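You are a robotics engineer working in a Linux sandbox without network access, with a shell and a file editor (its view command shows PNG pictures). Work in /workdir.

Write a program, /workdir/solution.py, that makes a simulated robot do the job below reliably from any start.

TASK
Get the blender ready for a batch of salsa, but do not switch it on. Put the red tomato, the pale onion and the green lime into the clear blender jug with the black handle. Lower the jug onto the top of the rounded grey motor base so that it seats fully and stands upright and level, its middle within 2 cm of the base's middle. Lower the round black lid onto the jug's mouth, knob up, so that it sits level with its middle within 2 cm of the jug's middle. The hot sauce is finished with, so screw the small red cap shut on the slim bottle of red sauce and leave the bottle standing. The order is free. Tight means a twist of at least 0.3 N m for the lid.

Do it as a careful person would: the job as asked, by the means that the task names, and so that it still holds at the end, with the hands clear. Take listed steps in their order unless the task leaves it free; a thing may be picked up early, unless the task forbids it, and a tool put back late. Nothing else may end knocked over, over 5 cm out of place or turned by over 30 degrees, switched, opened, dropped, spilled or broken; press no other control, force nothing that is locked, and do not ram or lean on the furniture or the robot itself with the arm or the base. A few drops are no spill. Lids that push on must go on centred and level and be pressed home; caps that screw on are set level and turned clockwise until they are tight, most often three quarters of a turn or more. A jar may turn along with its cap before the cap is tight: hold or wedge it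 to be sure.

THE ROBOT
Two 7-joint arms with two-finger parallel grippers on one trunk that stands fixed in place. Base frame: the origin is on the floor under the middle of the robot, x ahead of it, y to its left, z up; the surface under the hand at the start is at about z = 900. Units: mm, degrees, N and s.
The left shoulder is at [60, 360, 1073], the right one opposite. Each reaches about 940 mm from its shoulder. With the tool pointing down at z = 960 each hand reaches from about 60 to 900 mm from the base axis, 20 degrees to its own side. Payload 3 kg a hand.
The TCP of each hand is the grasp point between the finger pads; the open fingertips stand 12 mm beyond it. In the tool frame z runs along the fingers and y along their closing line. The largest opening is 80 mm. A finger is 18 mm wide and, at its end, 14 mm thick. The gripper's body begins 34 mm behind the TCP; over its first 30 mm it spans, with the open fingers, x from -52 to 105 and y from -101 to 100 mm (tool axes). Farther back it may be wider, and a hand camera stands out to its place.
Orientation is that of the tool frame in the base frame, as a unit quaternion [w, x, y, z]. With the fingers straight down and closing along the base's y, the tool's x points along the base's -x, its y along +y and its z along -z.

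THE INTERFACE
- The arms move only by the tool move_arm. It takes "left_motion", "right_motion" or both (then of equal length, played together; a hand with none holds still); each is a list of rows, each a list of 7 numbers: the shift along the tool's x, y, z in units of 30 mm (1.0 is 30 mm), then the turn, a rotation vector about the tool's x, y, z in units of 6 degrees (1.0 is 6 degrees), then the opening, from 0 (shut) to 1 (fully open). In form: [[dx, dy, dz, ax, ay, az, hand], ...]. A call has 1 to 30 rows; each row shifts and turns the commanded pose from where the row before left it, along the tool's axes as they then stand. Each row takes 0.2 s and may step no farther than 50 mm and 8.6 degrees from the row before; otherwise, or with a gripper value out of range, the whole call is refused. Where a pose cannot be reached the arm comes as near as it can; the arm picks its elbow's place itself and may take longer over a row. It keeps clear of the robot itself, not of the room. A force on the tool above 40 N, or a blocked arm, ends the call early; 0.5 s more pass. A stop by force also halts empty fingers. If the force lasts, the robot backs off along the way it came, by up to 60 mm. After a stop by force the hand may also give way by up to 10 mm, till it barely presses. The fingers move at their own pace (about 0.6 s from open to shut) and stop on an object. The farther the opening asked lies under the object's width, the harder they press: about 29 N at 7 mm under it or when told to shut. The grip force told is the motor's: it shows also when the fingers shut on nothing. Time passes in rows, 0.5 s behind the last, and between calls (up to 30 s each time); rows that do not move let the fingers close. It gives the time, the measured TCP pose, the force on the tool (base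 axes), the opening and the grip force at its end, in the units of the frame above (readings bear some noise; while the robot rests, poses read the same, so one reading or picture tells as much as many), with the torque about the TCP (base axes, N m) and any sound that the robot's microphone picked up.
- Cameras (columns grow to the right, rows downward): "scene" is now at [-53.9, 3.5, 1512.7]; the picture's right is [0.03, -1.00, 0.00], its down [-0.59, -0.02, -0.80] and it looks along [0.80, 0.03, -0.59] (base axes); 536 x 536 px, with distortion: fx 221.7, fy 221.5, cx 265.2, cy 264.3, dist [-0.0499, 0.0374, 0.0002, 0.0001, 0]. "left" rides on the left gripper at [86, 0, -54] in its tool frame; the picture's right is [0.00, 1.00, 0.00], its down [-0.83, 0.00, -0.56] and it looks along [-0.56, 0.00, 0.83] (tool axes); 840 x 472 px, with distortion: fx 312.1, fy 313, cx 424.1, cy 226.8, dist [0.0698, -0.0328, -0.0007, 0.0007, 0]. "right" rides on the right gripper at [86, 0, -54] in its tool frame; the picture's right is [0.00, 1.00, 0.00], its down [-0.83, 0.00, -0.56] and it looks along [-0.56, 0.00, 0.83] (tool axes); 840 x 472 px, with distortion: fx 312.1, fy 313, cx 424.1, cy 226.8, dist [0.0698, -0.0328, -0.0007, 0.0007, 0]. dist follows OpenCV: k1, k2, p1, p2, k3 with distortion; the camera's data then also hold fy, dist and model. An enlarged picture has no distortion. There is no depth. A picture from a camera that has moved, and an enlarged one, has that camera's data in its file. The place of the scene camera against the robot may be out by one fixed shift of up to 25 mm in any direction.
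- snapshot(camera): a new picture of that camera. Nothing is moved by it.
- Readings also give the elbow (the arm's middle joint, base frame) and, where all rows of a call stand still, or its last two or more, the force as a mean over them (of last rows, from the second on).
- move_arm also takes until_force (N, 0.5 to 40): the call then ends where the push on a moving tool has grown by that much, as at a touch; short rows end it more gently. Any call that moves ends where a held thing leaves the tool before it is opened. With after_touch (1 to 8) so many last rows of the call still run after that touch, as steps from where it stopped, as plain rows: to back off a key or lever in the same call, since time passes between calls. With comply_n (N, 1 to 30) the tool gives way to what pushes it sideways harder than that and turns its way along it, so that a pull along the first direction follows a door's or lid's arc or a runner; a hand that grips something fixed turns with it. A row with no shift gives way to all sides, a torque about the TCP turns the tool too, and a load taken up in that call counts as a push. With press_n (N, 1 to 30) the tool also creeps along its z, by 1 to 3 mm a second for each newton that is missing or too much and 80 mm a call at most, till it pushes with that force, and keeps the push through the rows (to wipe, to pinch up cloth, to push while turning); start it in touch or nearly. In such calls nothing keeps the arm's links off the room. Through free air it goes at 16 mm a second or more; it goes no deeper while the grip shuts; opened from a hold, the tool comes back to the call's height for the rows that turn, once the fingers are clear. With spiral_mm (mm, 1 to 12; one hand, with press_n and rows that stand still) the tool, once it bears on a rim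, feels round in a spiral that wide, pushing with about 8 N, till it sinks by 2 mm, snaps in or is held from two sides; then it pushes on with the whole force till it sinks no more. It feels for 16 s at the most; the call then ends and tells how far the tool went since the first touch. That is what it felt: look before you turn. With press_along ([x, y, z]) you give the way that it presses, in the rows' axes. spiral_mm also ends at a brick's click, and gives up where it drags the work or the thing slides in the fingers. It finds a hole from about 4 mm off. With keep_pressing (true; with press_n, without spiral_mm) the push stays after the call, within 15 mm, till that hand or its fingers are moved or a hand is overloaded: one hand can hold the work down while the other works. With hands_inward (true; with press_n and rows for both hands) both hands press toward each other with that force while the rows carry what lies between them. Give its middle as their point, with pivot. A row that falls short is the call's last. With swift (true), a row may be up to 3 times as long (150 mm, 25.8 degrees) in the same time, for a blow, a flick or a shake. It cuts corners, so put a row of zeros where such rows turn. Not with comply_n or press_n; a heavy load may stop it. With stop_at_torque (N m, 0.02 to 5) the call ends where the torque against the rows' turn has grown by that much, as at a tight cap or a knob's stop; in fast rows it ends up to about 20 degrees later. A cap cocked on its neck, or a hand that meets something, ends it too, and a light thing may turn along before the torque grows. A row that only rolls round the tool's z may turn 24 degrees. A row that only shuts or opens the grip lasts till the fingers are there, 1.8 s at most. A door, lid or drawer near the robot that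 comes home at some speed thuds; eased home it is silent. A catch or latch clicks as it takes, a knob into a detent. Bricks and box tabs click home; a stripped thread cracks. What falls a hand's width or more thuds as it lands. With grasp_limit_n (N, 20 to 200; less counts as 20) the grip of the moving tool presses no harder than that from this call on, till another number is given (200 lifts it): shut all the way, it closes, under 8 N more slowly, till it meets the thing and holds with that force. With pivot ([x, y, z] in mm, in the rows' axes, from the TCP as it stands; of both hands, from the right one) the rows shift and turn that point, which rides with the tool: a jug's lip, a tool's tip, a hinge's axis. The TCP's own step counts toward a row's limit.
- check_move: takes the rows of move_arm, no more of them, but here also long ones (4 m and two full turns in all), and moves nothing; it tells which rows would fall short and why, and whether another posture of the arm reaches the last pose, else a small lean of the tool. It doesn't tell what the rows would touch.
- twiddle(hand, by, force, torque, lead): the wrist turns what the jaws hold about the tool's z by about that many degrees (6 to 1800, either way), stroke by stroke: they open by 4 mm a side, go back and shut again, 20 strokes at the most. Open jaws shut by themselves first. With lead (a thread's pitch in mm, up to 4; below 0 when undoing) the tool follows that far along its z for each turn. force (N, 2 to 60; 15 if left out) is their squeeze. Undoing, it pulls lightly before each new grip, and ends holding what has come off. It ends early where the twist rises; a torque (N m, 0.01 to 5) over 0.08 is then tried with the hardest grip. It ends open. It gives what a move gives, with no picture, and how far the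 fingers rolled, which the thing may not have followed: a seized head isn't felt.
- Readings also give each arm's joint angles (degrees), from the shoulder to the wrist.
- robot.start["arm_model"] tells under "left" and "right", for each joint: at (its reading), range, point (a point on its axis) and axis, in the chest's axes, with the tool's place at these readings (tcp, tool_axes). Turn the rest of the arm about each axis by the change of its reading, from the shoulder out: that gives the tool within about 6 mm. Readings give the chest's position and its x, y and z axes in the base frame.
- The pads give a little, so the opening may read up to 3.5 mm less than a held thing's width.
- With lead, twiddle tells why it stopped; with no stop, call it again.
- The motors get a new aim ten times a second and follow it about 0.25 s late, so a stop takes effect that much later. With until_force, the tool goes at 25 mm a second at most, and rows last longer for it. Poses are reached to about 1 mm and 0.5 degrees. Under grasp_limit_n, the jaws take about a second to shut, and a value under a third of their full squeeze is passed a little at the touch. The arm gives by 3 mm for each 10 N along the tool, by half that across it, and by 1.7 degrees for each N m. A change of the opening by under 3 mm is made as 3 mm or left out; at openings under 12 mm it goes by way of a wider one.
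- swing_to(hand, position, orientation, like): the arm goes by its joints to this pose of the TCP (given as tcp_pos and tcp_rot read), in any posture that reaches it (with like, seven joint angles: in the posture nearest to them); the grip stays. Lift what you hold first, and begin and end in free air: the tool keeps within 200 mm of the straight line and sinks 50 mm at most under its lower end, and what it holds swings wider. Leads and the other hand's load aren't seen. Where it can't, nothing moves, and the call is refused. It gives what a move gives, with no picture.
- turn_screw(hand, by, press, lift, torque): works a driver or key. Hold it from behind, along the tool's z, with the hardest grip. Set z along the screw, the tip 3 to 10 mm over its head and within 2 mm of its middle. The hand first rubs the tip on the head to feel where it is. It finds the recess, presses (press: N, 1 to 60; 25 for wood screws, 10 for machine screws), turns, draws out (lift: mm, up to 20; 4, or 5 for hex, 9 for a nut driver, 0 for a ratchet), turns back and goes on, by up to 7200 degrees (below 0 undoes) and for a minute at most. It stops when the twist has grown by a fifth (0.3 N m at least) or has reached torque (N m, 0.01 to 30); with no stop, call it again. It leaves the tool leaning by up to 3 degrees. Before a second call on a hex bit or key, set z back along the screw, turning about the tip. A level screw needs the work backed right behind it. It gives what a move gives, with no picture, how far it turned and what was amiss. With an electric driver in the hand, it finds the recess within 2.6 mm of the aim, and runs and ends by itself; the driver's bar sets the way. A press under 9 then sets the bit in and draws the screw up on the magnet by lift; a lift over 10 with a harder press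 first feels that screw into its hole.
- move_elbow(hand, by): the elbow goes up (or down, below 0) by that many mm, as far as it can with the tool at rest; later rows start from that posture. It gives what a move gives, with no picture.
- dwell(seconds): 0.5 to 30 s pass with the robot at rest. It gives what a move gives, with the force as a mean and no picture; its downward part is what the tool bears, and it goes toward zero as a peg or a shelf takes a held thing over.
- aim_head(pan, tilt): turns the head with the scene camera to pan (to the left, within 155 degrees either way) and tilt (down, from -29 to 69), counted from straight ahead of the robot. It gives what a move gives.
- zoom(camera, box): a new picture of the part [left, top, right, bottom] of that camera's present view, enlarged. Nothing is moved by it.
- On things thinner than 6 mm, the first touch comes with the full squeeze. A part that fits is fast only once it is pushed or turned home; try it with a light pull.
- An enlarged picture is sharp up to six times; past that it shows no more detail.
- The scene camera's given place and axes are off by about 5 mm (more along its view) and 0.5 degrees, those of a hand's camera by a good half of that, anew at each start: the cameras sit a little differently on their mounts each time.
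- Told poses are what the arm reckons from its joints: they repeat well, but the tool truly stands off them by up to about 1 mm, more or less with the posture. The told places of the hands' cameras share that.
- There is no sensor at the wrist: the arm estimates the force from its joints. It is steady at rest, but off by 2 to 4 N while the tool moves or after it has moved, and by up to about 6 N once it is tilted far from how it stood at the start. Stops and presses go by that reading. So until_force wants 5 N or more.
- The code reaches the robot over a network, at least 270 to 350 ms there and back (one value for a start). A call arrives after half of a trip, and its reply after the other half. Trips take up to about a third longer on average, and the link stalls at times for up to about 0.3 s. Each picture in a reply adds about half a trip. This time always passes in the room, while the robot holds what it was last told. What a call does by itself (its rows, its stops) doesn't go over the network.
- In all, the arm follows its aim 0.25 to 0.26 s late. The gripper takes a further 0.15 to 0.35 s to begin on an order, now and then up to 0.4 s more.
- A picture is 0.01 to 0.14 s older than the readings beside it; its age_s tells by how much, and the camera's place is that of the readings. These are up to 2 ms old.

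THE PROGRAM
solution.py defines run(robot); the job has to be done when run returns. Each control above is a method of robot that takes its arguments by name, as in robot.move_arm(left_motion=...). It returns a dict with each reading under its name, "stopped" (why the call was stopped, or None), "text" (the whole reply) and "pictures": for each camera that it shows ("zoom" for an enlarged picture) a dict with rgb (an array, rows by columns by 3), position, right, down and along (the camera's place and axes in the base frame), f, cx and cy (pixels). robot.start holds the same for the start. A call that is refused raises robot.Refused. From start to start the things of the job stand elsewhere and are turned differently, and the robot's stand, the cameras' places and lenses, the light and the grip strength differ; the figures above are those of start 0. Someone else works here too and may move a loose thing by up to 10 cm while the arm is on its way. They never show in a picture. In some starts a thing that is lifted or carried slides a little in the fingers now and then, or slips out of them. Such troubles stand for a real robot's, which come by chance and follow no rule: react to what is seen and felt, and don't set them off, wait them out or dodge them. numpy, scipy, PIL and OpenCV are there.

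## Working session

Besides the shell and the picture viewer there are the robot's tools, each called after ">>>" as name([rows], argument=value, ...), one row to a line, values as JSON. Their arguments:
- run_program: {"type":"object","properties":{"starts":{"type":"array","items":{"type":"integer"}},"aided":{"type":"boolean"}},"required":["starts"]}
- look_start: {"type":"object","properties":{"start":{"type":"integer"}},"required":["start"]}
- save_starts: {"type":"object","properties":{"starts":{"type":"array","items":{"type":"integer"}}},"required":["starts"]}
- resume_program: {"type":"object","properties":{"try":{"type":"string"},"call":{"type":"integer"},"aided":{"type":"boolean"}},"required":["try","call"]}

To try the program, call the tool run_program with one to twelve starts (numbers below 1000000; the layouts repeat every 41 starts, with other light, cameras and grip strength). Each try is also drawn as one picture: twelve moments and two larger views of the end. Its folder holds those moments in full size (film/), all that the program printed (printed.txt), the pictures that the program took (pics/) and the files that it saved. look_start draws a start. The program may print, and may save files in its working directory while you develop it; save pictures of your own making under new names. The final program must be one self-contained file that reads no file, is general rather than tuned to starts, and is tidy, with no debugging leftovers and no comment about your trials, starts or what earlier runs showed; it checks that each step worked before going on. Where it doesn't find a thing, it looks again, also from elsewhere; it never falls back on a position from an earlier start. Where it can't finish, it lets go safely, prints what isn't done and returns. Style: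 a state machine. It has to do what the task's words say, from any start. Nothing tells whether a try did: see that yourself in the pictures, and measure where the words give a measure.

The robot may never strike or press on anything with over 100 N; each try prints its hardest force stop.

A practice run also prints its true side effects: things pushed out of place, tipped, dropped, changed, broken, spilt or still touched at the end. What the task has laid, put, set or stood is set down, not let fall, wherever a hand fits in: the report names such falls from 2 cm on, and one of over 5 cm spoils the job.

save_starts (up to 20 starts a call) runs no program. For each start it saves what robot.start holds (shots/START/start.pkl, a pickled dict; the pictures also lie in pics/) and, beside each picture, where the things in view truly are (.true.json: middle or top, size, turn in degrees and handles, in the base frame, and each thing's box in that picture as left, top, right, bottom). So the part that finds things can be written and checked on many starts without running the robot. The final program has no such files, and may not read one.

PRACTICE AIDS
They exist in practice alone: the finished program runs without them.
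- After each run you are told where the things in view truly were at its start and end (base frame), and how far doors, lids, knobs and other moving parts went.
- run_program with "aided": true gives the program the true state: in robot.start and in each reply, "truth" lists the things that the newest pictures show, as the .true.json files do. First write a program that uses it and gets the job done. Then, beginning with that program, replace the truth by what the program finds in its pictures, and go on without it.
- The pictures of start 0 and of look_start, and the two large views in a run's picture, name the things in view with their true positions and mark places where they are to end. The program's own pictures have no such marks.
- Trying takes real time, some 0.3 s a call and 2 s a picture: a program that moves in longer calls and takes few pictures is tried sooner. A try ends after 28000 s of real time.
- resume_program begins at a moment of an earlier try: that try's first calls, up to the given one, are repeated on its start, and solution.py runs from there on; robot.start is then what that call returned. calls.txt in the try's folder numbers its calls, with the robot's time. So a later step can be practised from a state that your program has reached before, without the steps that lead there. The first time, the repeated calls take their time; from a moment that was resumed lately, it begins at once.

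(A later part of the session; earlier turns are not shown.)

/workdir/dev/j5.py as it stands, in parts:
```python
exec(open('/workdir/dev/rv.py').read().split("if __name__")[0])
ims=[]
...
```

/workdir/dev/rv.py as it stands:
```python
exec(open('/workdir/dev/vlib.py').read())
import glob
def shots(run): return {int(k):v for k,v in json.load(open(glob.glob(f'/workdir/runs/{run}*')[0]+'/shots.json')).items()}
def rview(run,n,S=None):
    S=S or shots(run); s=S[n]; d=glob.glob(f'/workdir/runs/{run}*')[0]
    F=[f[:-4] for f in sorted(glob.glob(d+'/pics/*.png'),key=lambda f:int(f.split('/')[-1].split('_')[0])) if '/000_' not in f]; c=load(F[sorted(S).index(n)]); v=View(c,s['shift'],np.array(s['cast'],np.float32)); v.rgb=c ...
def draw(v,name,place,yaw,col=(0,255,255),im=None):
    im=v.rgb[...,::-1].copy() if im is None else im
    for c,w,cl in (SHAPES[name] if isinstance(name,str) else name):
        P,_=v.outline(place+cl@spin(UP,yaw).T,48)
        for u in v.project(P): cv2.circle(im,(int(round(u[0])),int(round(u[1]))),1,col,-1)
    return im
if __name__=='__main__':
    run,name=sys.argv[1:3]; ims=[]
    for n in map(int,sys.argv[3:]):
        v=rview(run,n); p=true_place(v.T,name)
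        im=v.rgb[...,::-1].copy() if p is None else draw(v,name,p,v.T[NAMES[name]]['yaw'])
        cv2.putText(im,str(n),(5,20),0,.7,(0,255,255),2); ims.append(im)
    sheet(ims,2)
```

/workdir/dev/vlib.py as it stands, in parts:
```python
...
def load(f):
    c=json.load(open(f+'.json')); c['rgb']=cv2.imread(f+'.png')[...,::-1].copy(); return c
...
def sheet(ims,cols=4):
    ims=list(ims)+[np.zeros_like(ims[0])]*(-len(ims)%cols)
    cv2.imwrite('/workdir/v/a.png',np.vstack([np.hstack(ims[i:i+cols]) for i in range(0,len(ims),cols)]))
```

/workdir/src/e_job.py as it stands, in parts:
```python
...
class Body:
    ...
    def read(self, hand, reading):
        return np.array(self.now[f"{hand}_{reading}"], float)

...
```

```bash
cd /workdir; cat > dev/sh.py <<'E'
exec(open('/workdir/dev/rv.py').read().split("if __name__")[0])
ims=[]
for a in sys.argv[1:]:
    run,n=a.split(':'); v=rview(run,int(n)); im=np.clip(v.rgb[...,::-1]*1.3,0,255).astype(np.uint8)
    cv2.putText(im,a,(5,20),0,.6,(0,255,255),2); ims.append(im)
sheet(ims,2)
E
python3 dev/sh.py 019_start0:261 019_start0:273 019_start1:347 019_start3:114; python3 - <<'E'
import json
for r,ns in (('019_start0',(261,268,273)),('019_start1',(347,354,358))):
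    S=json.load(open(f'/workdir/runs/{r}/shots.json'))
    for n in ns: print(r,n,S.get(str(n),{}).get('truth',{}).get('tomato'))
E
```

```text
019_start0 261 {'name': 'tomato', 'centre': [524.0, -210.0, 925.0], 'size': [66.0, 66.0, 50.0], 'yaw': 128.0, 'tilt': 0, 'foot_top_z': [900.0, 950.0]}
019_start0 268 {'name': 'tomato', 'centre': [525.0, -211.0, 925.0], 'size': [66.0, 66.0, 50.0], 'yaw': 128.0, 'tilt': 0, 'foot_top_z': [900.0, 950.0]}
019_start0 273 {'name': 'tomato', 'centre': [525.0, -211.0, 925.0], 'size': [66.0, 66.0, 50.0], 'yaw': 128.0, 'tilt': 0, 'foot_top_z': [900.0, 950.0]}
019_start1 347 {'name': 'tomato', 'centre': [424.0, -242.0, 925.0], 'size': [66.0, 66.0, 50.0], 'yaw': -66.0, 'tilt': 0, 'foot_top_z': [900.0, 950.0]}
019_start1 354 {'name': 'tomato', 'centre': [423.0, -239.0, 925.0], 'size': [66.0, 66.0, 50.0], 'yaw': -66.0, 'tilt': 8, 'foot_top_z': [895.0, 955.0]}
019_start1 358 {'name': 'tomato', 'centre': [423.0, -239.0, 925.0], 'size': [66.0, 66.0, 50.0], 'yaw': -66.0, 'tilt': 8, 'foot_top_z': [895.0, 955.0]}
```

View /workdir/v/a.png

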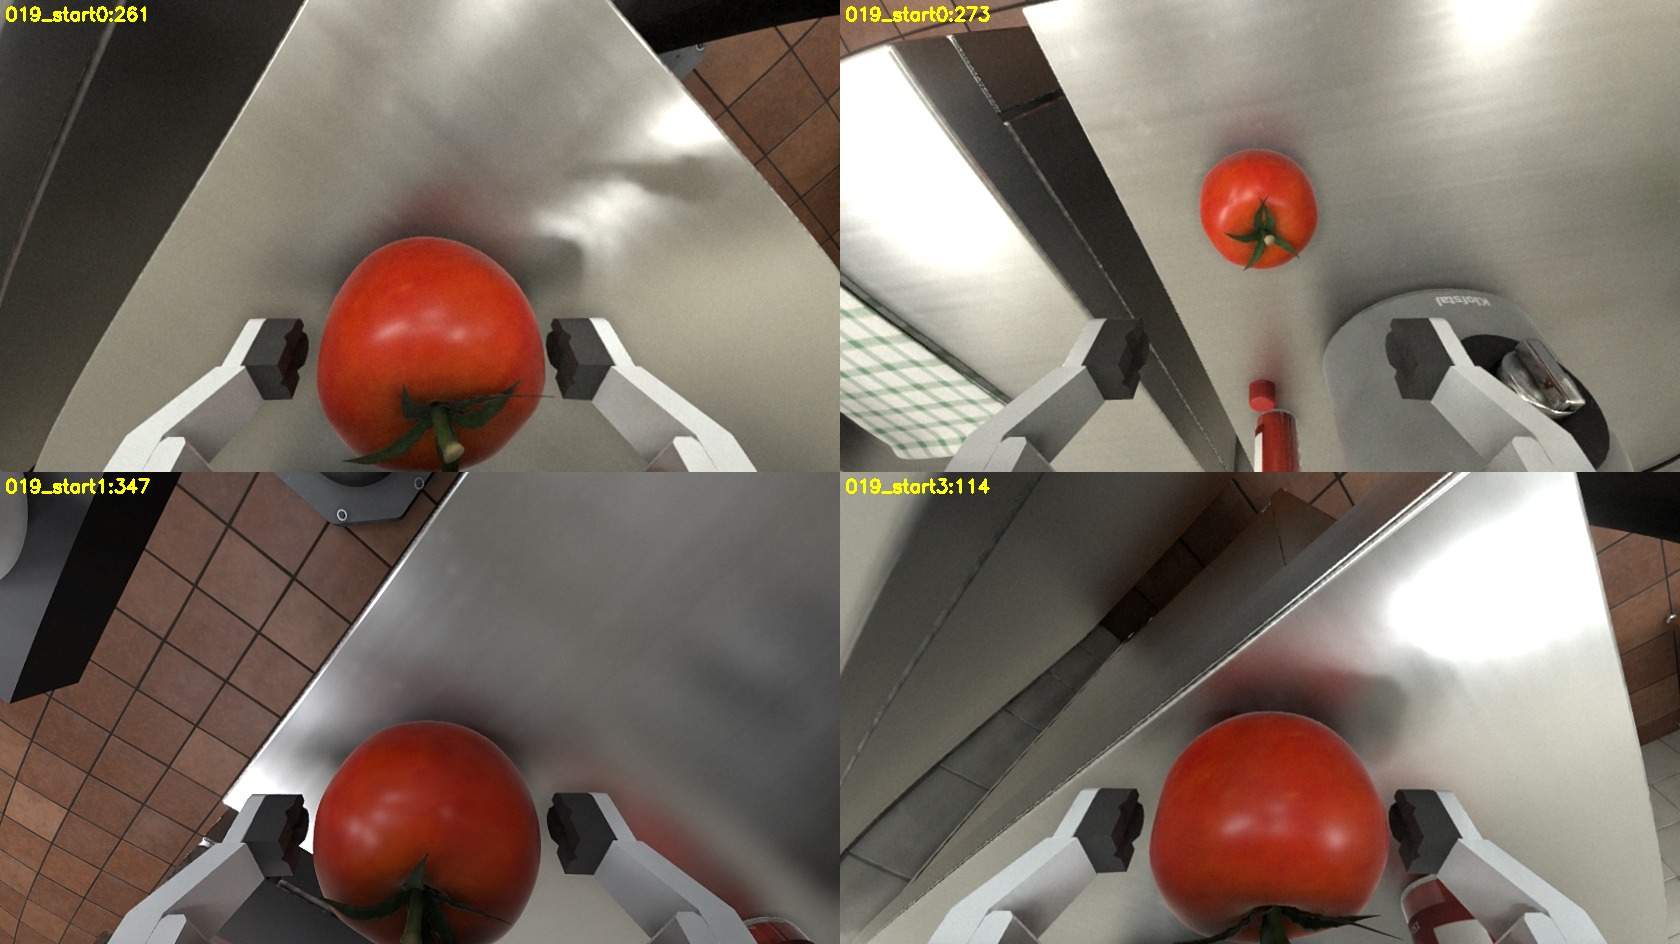

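```bash
cd /workdir; ls; ls src dev; wc -l src/*; cat src/a_head.py src/b_vision.py
```

```text
__pycache__
dev
pics
runs
shots
solution.py
src
start0
v
dev:
b1.py
build.sh
debug_tail.py
dry.py
e1.py
e10.py
e2.py
e3.py
e4.py
e5.py
e6.py
e7.py
e8.py
e9.py
fing.py
j1.py
j2.py
j3.py
j4.py
j5.py
j6.py
j7.py
j8.py
kin0.py
lg.sh
lib0.py
mk.sh
mont.py
par.sh
pdbg.py
ptest.py
ptest2.py
ptest3.py
r2.py
rect.py
rooms.pkl
rv.py
sh.py
sub.py
summ.py
summ2.py
tri.py
vlib.py
vtest0.py
vtest1.py
vtest2.py
vtest3.py
vtest4.py
x1.py

src:
a_head.py
b_vision.py
c_model.py
d_plan.py
e_job.py
   77 src/a_head.py
  284 src/b_vision.py
  197 src/c_model.py
  422 src/d_plan.py
  509 src/e_job.py
 1489 total
"""Gets a blender ready for salsa and shuts the hot sauce. Units: mm, degrees, N."""
import copy
import itertools
from collections import Counter

import cv2
import numpy as np
from scipy.sparse.csgraph import dijkstra
from scipy.spatial.transform import Rotation

HANDS = ("left", "right")
OTHER = {"left": "right", "right": "left"}
FRUITS = ("onion", "lime", "tomato")
COUNTER = 900.0
UP = np.array([0.0, 0.0, 1.0])


class Trouble(Exception):
    """A step did not go as meant; the state machine looks again and retries."""


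# ---------------------------------------------------------------- geometry

def spin(axis, degrees):
    """Rotation matrices about one axis, for any array of angles."""
    x, y, z = axis
    k = np.array([[0, -z, y], [z, 0, -x], [-y, x, 0]], float)
    t = np.radians(np.asarray(degrees, float))[..., None, None]
    return np.eye(3) + np.sin(t) * k + (1 - np.cos(t)) * (k @ k)


def tool_axes(yaw, pitch=0.0, roll=0.0):
    """Fingers down, tipped by pitch towards the heading yaw, then rolled about themselves.

    With roll 0 the hand camera is on the low side, with roll 180 on the high side."""
    return spin(UP, yaw) @ spin((0, -1, 0), pitch) @ np.diag([-1.0, 1, -1]) @ spin(UP, roll)


def heading(degrees):
    t = np.radians(np.asarray(degrees, float))
    return np.stack([np.cos(t), np.sin(t), 0 * t], -1)


def bearing(v):
    return np.degrees(np.arctan2(v[..., 1], v[..., 0]))


def wrap(degrees):
    return (degrees + 180) % 360 - 180


def norm(v):
    return np.linalg.norm(v, axis=-1)


def unit(v):
    return v / (norm(v)[..., None] + 1e-9)


def flat(v):
    return np.asarray(v, float) * (1, 1, 0)


def apply(rot, v):
    return (rot @ np.asarray(v, float)[..., None])[..., 0]


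def rotvec(rot):
    return Rotation.from_matrix(rot).as_rotvec()


def grid(*axes):
    return np.stack(np.meshgrid(*axes, indexing="ij"), -1).reshape(-1, len(axes)).astype(float)


def span(reach, step):
    return np.arange(-round(reach / step), round(reach / step) + 1) * step


# ---------------------------------------------------------------- vision

class View:
    """A picture, its camera, and colour maps on which outlines are scored."""

    def __init__(self, picture, shift=(0, 0, 0), cast=None):
        self.axes = np.array([picture["right"], picture["down"], picture["along"]], float)
        self.origin = np.array(picture["position"], float) + np.array(shift, float) @ self.axes
        self.f = np.array([picture["f"], picture.get("fy", picture["f"])], float)
        self.centre = np.array([picture["cx"], picture["cy"]], float)
        self.dist = picture.get("dist")
        self.log = np.log(picture["rgb"].astype(np.float32) + 12)
        self.size = np.array(self.log.shape[1::-1])
        self.cast = self._colour_cast() if cast is None else cast
        self._maps = {}

    def _colour_cast(self):
        pixels = self.log[::4, ::4].reshape(-1, 3)
        chroma = pixels - pixels.mean(1, keepdims=True)
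        return np.median(chroma[np.argsort(norm(chroma))[:len(chroma) // 2]], 0)

    def project(self, points):
        """Pixels of points; those behind the camera or far aside land off the picture."""
        local = (np.asarray(points) - self.origin) @ self.axes.T
        depth = np.maximum(local[..., 2], 1e-3)
        x, y = np.clip(local[..., 0] / depth, -1.7, 1.7), np.clip(local[..., 1] / depth, -1.7, 1.7)
        if self.dist is not None:
            k1, k2, p1, p2, _ = self.dist
            r2 = np.minimum(x * x + y * y, 2.9)
            k = 1 + k1 * r2 + k2 * r2 * r2
            x, y = (x * k + 2 * p1 * x * y + p2 * (r2 + 2 * x * x),
                    y * k + p1 * (r2 + 2 * y * y) + 2 * p2 * x * y)
        return np.stack([x, y], -1) * self.f + self.centre

    def shows(self, points, margin=2):
        pixels = self.project(points)
        return ((pixels > margin) & (pixels < self.size - 1 - margin)).all(-1)

    def pixel_size(self, point):
        return max((np.asarray(point) - self.origin) @ self.axes[2], 30) / self.f[0]

    def map(self, colour, blur):
        """How much of a colour each pixel has, scaled so that a good edge is a step of one."""
        key = colour, round(np.log(max(blur, 0.7)) * 3)
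        if key not in self._maps:
            r, g, b = cv2.split((self.log - self.cast).astype(np.float32))
            red, yellow, light = r - g, (r + g) / 2 - b, (r + g + b) / 3
            if colour == "red":
                image = np.clip(red - 0.5 * np.maximum(g - b - 0.1, 0), 0, 1.1) / 0.35
            elif colour == "green":
                image = np.clip(g - b - 2 * np.maximum(red, 0), 0, 1.2) / 0.4
            elif colour == "pale":
                image = np.maximum(yellow - 2 * np.maximum(yellow - 0.55, 0)
                                   - 2 * np.maximum(red - 0.25, 0) - 2 * np.maximum(-red, 0), -0.05) / 0.13
            elif colour == "tint":
                image = ((g + b) / 2 - r) / 0.008
            else:
                image = light / {"dark": -0.25, "light": 0.25}[colour]
            self._maps[key] = cv2.GaussianBlur(image, (0, 0), np.exp(key[1] / 3))
        return self._maps[key]

    def sample(self, image, points):
        """The image at an N x M array of points; NaN where they are off the picture."""
        pixels = self.project(points).astype(np.float32)
        return cv2.remap(image, pixels[..., 0], pixels[..., 1], cv2.INTER_LINEAR,
                         borderMode=cv2.BORDER_CONSTANT, borderValue=float("nan"))

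    def contrast(self, colour, points, outward, shifts, width):
        """For each shift of an outline: how well its inside stands out (-1 to 1), and the share in view."""
        size = self.pixel_size(points.mean(0) + shifts.mean(0))
        width = max(width, 1.3 * size)
        image = self.map(colour, 0.45 * width / size)
        moved = points + shifts[:, None]
        step = self.sample(image, moved - width * outward) - self.sample(image, moved + width * outward)
        return np.nan_to_num(0.75 * np.tanh(step) + 0.25 * np.tanh(step / 4)).mean(1), np.isfinite(step).mean(1)

    def alignment(self, curves, blur):
        """For closed curves (N x M points): how well edges of either sign run along each, and its share in view."""
        if ("edges", blur) not in self._maps:
            gy, gx = np.gradient(cv2.GaussianBlur(self.log.mean(2), (0, 0), 1))
            doubled = np.dstack([gy * gy - gx * gx, -2 * gx * gy]) / (gx * gx + gy * gy + 1.6e-5)[..., None]
            self._maps["edges", blur] = cv2.GaussianBlur(doubled, (0, 0), blur)
        pixels = self.project(curves)
        x, y = np.moveaxis(unit(np.roll(pixels, -1, 1) - np.roll(pixels, 1, 1)), -1, 0)
        edges = self.sample(self._maps["edges", blur], curves)
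        along = edges[..., 0] * (x * x - y * y) + edges[..., 1] * 2 * x * y
        return np.nan_to_num(along).mean(1), np.isfinite(along).mean(1)

    def drain(self, hull):
        """Takes the colour out of the silhouette of a known thing, so that it passes for no other."""
        if self.shows(hull.mean(0), -60):
            mask = cv2.fillConvexPoly(np.zeros(self.log.shape[:2], np.uint8),
                                      cv2.convexHull(self.project(hull).round().astype(np.int32)), 1) > 0
            self.log[mask] = self.log[mask].mean(1, keepdims=True) + self.cast
            self._maps = {}

    def outline(self, hull, count):
        """Evenly spaced points on the silhouette of a convex cloud, and their outward directions."""
        look = unit(hull.mean(0) - self.origin)
        across = unit(np.cross(look, (0.01, 0.02, 1)))
        plane = np.array([across, np.cross(look, across)])
        rays = hull - self.origin
        image = (rays @ plane.T) / np.maximum(rays @ look, 1)[:, None]
        ring = cv2.convexHull((image * 1000).astype(np.float32), returnPoints=False).ravel()
        ring = np.append(ring, ring[0])
        length = np.append(0, np.cumsum(norm(np.diff(image[ring], axis=0))))
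        at = np.linspace(0, length[-1], count, endpoint=False)
        points = np.stack([np.interp(at, length, column) for column in hull[ring].T], -1)
        outward = unit(np.cross(np.roll(points, -1, 0) - np.roll(points, 1, 0), points - self.origin))
        return points, outward * np.sign((outward * (points - points.mean(0))).sum())


def turned(*rings):
    """Points on a body of revolution, from (radius, height) pairs."""
    circle = heading(np.arange(0, 360, 7.5))
    return np.vstack([circle * r + UP * h for r, h in rings])


def egg(a, b, c, height, boxy=1.0):
    t = np.radians(np.linspace(-85, 85, 15))
    rings = zip(np.cos(t) ** boxy, np.sign(t) * np.abs(np.sin(t)) ** boxy)
    return turned(*rings) * (a, b, c) + UP * height


def rod(a, b, radius):
    ball = egg(radius, radius, radius, 0)[::5]
    return np.vstack([ball + a, ball + b])


# Each thing as convex parts about its foot, x along its yaw: (colour, weight, points).
SHAPES = {
    "tomato": [("red", 1, egg(32.5, 32.5, 24.5, 25, 0.85))],
    "onion": [("pale", 1, egg(36.5, 36.5, 32, 32))],
    "lime": [("green", 1, egg(28.5, 24, 23, 23))],
    "lid": [("dark", 1, turned((61, 0), (73, 12), (73, 23), (25, 38)))],
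    "jug": [("dark", 0.65, turned((51, 0), (51, 25))),
            ("dark", 0.35, rod((108, 0, 95), (108, 0, 170), 8.5))],
    "base": [("dark", 1, turned((15, 150)))],
    "bottle": [("red", 0.5, turned((21, 4), (21, 90))), ("red", 0.5, turned((13.6, 163), (13.6, 167.5)))],
    "neck": [("red", 1, turned((13.6, 163), (13.6, 167.5)))],
    "cap": [("red", 1, turned((13.3, 0), (13.3, 16), (12, 18)))],
    "cap top": [("red", 1, turned((13.3, 0), (13.3, 16), (12, 18)))],
    "cap on": [("red", 1, turned((13.6, 163), (13.3, 186.5), (12, 188.5)))],
}
# Circles that show as thin edges on the clear jug, as (radius, height): its rim; the blade's hub and the collar.
JUG_RIM, JUG_BOTTOM = (69.5, 205), [(28.5, 28), (51, 31)]
RED_HULLS = {"tomato": egg(36, 36, 28, 25), "bottle": turned((26, 0), (26, 120), (17, 170))}


def match(views, name, place, yaw, shifts, width, count=40, parts=2):
    """Score of a shape at place + each shift, as a mean over the views that show it."""
    total, weight = np.zeros(len(shifts)), np.zeros(len(shifts))
    for view in views:
        for colour, share, cloud in SHAPES[name][:parts]:
            hull = place + cloud @ spin(UP, yaw).T
            if view.shows(hull.mean(0) + shifts[::max(1, len(shifts) // 9)], -60).any():
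                points, outward = view.outline(hull, count)
                used = points[:, 2] > place[2] + (3 if name == "cap top" else -3)
                score, seen = view.contrast(colour, points[used], outward[used], shifts, width)
                total += share * score
                weight += share * seen
    return total / np.maximum(weight, max(0.7, 0.6 * len(views)))


def refine(views, name, place, yaw, reach, slide=0):
    """Best place and yaw of a thing within reach of a guess, and the score there; slide frees its height."""
    ray = place - views[0].origin
    basis = np.array([(1, 0, 0), (0, 1, 0), ray / ray[2] * slide / reach])
    step, score, first = max(reach / 6, 1.5), 0.0, True
    while reach > 0.6:
        if name in ("jug", "lime"):
            half = (180 if name == "jug" else 90) if first else 8
            yaws = yaw + span(half, 6 if first else 2)
            scores = [match(views, name, place, y, np.zeros((1, 3)), max(step, 3))[0] for y in yaws]
            yaw = yaws[np.argmax(scores)]
        shifts = grid(span(reach, step), span(reach, step), span(reach, step) if slide else [0]) @ basis
        scores = match(views, name, place, yaw, shifts, np.clip(step, 1.2, 5), 64)
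        place, score = place + shifts[scores.argmax()], scores.max()
        reach, step, first = min(1.5 * step, 0.6 * reach), step / 3, False
    return place, wrap(yaw), score


def search(views, name, tiles, allowed):
    """Best match of a thing over square tiles of 80 mm, among the allowed places."""
    shifts = grid(span(40, 5), span(40, 5), [0])
    found = []
    for tile in tiles:
        scores = np.where(allowed(tile + shifts), match(views, name, tile, 0, shifts, 5, 24, 1), -1)
        found.append((scores.max(), tile + shifts[scores.argmax()]))
    found.sort(key=lambda item: -item[0])
    fits = [refine(views, name, place, 0.0, 9) for score, place in found[:6] if score > 0]
    return max(fits, key=lambda fit: fit[2], default=(None, 0.0, 0.0))


def circle_match(view, circles, feet, ups, blur):
    """Score of some of the jug's circles, at each of many feet and directions of its axis."""
    tilts = Rotation.from_rotvec(np.cross(UP, ups)).as_matrix()
    total, seen = np.sum([view.alignment(feet[:, None] + turned(c) @ tilts.swapaxes(1, 2), blur) for c in circles], 0)
    return total / np.maximum(seen, 0.55 * len(circles))


def standing_jug(view, foot, reach, filled):
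    """Best foot of the upright jug near a guess, and the score there, from close by."""
    for reach, step, blur in (reach, 1, 2), (1.2, 0.3, 1):
        shifts = grid(span(reach, step), span(reach, step), [0])
        tint, seen = view.contrast("tint", foot + turned(JUG_RIM), turned((1, 0)), shifts, 1.8)
        edges = circle_match(view, [JUG_RIM] if filled else [JUG_RIM, *JUG_BOTTOM], foot + shifts, UP[None], blur)
        scores = edges + (0.5 if filled else 0.2) * (tint / np.maximum(seen, 0.55) - edges)
        foot = foot + shifts[scores.argmax()]
    return foot, scores.max()


def hanging_jug(view, middle, drop):
    """Foot and axis of the jug in the fingers, and the score. As taken, it hung from middle down by drop."""
    def fit(circles, feet, middles, blur):
        scores = circle_match(view, circles, feet, unit(middles - feet), blur)
        return feet[scores.argmax()], np.broadcast_to(middles, feet.shape)[scores.argmax()], scores.max()

    foot = fit(JUG_BOTTOM, middle - drop * UP + grid(span(54, 2), span(54, 2), (-2, -14)), middle, 2)[0]
    ray = foot + JUG_BOTTOM[0][1] * UP - view.origin
    tries = grid(span(4, 2), span(4, 2), middle[2] - drop - foot[2] + np.arange(-32, 8, 0.7))
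    foot, middle, _ = fit([JUG_RIM, *JUG_BOTTOM], foot + tries[:, 2:] * ray / ray[2], middle + flat(tries), 2)
    foot, middle, score = fit([JUG_RIM, *JUG_BOTTOM], foot + grid(*[span(2, 0.5)] * 3), middle, 1)
    return foot, unit(middle - foot), score


def fruit_in_jug(view, name, foot):
    """Score of the best place for a fruit inside the jug."""
    shifts = grid(span(48, 4), span(48, 4), [0])
    return max(match([view], name, foot + height * UP, 0, shifts[norm(shifts) < 48], 4).max() for height in (30, 55, 80, 105))


def camera_shift(view, tcp, axes, opening):
    """How far a hand camera truly sits from its told place, from the edges of the finger pads."""
    points, outward = [], []
    for side, t in itertools.product((-1, 1), np.linspace(0.1, 0.85, 10)):
        y = side * (opening / 2 + 9.25)
        points += [(9.2, y, -4.4 + 15 * t), (9.2 - 17 * t, y, -4.4)]
        outward += [(0, side, 0)] * 2
    points, outward = tcp + np.array(points) @ axes.T, np.array(outward) @ axes.T
    best = np.zeros(3)
    for reach, step, width in (9, 1, 1.0), (1.5, 0.3, 0.6), (0.4, 0.1, 0.5):
        shifts = best + grid(*[span(reach, step)] * 3) * (1, 1, 2)
        moved = points - (shifts @ view.axes)[:, None]
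        image = view.map("light", 1.8 * width)
        steps = view.sample(image, moved + width * outward) - view.sample(image, moved - width * outward)
        scores = np.nan_to_num(np.tanh(steps / 4)).mean(1)
        best = shifts[scores.argmax()]
    return best, scores.max()


# Edges of the furniture in the room's frame: two ends, and the way to the darker side. The frame's origin
# is under the front right corner of the work counter, x towards the wall and y to the left.
ROOM_EDGES = (((0, 10, 900), (0, 590, 900), (-1, 0, 0)), ((0, -84, 900), (0, -400, 900), (-1, 0, 0)),
              ((10, 0, 900), (550, 0, 900), (0, -1, 0)), ((10, -74, 900), (550, -74, 900), (0, 1, 0)),
              ((115, 606, 1186), (400, 606, 1186), (0, -1, 0)), ((108, 620, 1186), (108, 900, 1186), (-1, 0, 0)))


def find_room(views):
    """The room frame's origin and yaw, and the score, from the straight edges of the furniture."""
    plan = grid(np.arange(100, 1100, 3), np.arange(-800, 800, 3), [COUNTER]).reshape(334, -1, 3)
    votes = np.zeros(90)
    for view in views:
        gx, gy = np.gradient(cv2.GaussianBlur(view.sample(view.map("light", 1), plan), (0, 0), 1.5))
        good = np.isfinite(gx + gy)
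        angles = np.round(np.degrees(np.arctan2(gy[good], gx[good]))).astype(int) % 90
        votes += np.bincount(angles, np.clip(np.hypot(gx, gy)[good] - 0.05, 0, 0.3), 90)
    square = np.argmax(votes + np.roll(votes, 1) + np.roll(votes, -1))
    points = np.vstack([np.linspace(a, b, 14) for a, b, _ in ROOM_EDGES])
    darker = np.repeat([edge[2] for edge in ROOM_EDGES], 14, 0)

    def fit(yaw, shifts, width):
        rot = spin(UP, yaw).T
        scores = sum(v.contrast("light", points @ rot, darker @ rot, shifts, width)[0] for v in views)
        return scores.max() / len(views), yaw, shifts[scores.argmax()]

    wide = grid(np.arange(50, 750, 10), np.arange(-700, 700, 10), [0])
    best = max((fit(yaw, wide, 10) for yaw in (square - 90, square)), key=lambda item: item[0])
    for reach, step, turn in (15, 3, 0.6), (4, 1, 0.2):
        shifts = best[2] + grid(span(reach, step), span(reach, step), [0])
        best = max((fit(best[1] + d, shifts, 4) for d in span(5 * turn, turn)), key=lambda item: item[0])
    return best[2], best[1], best[0]
```

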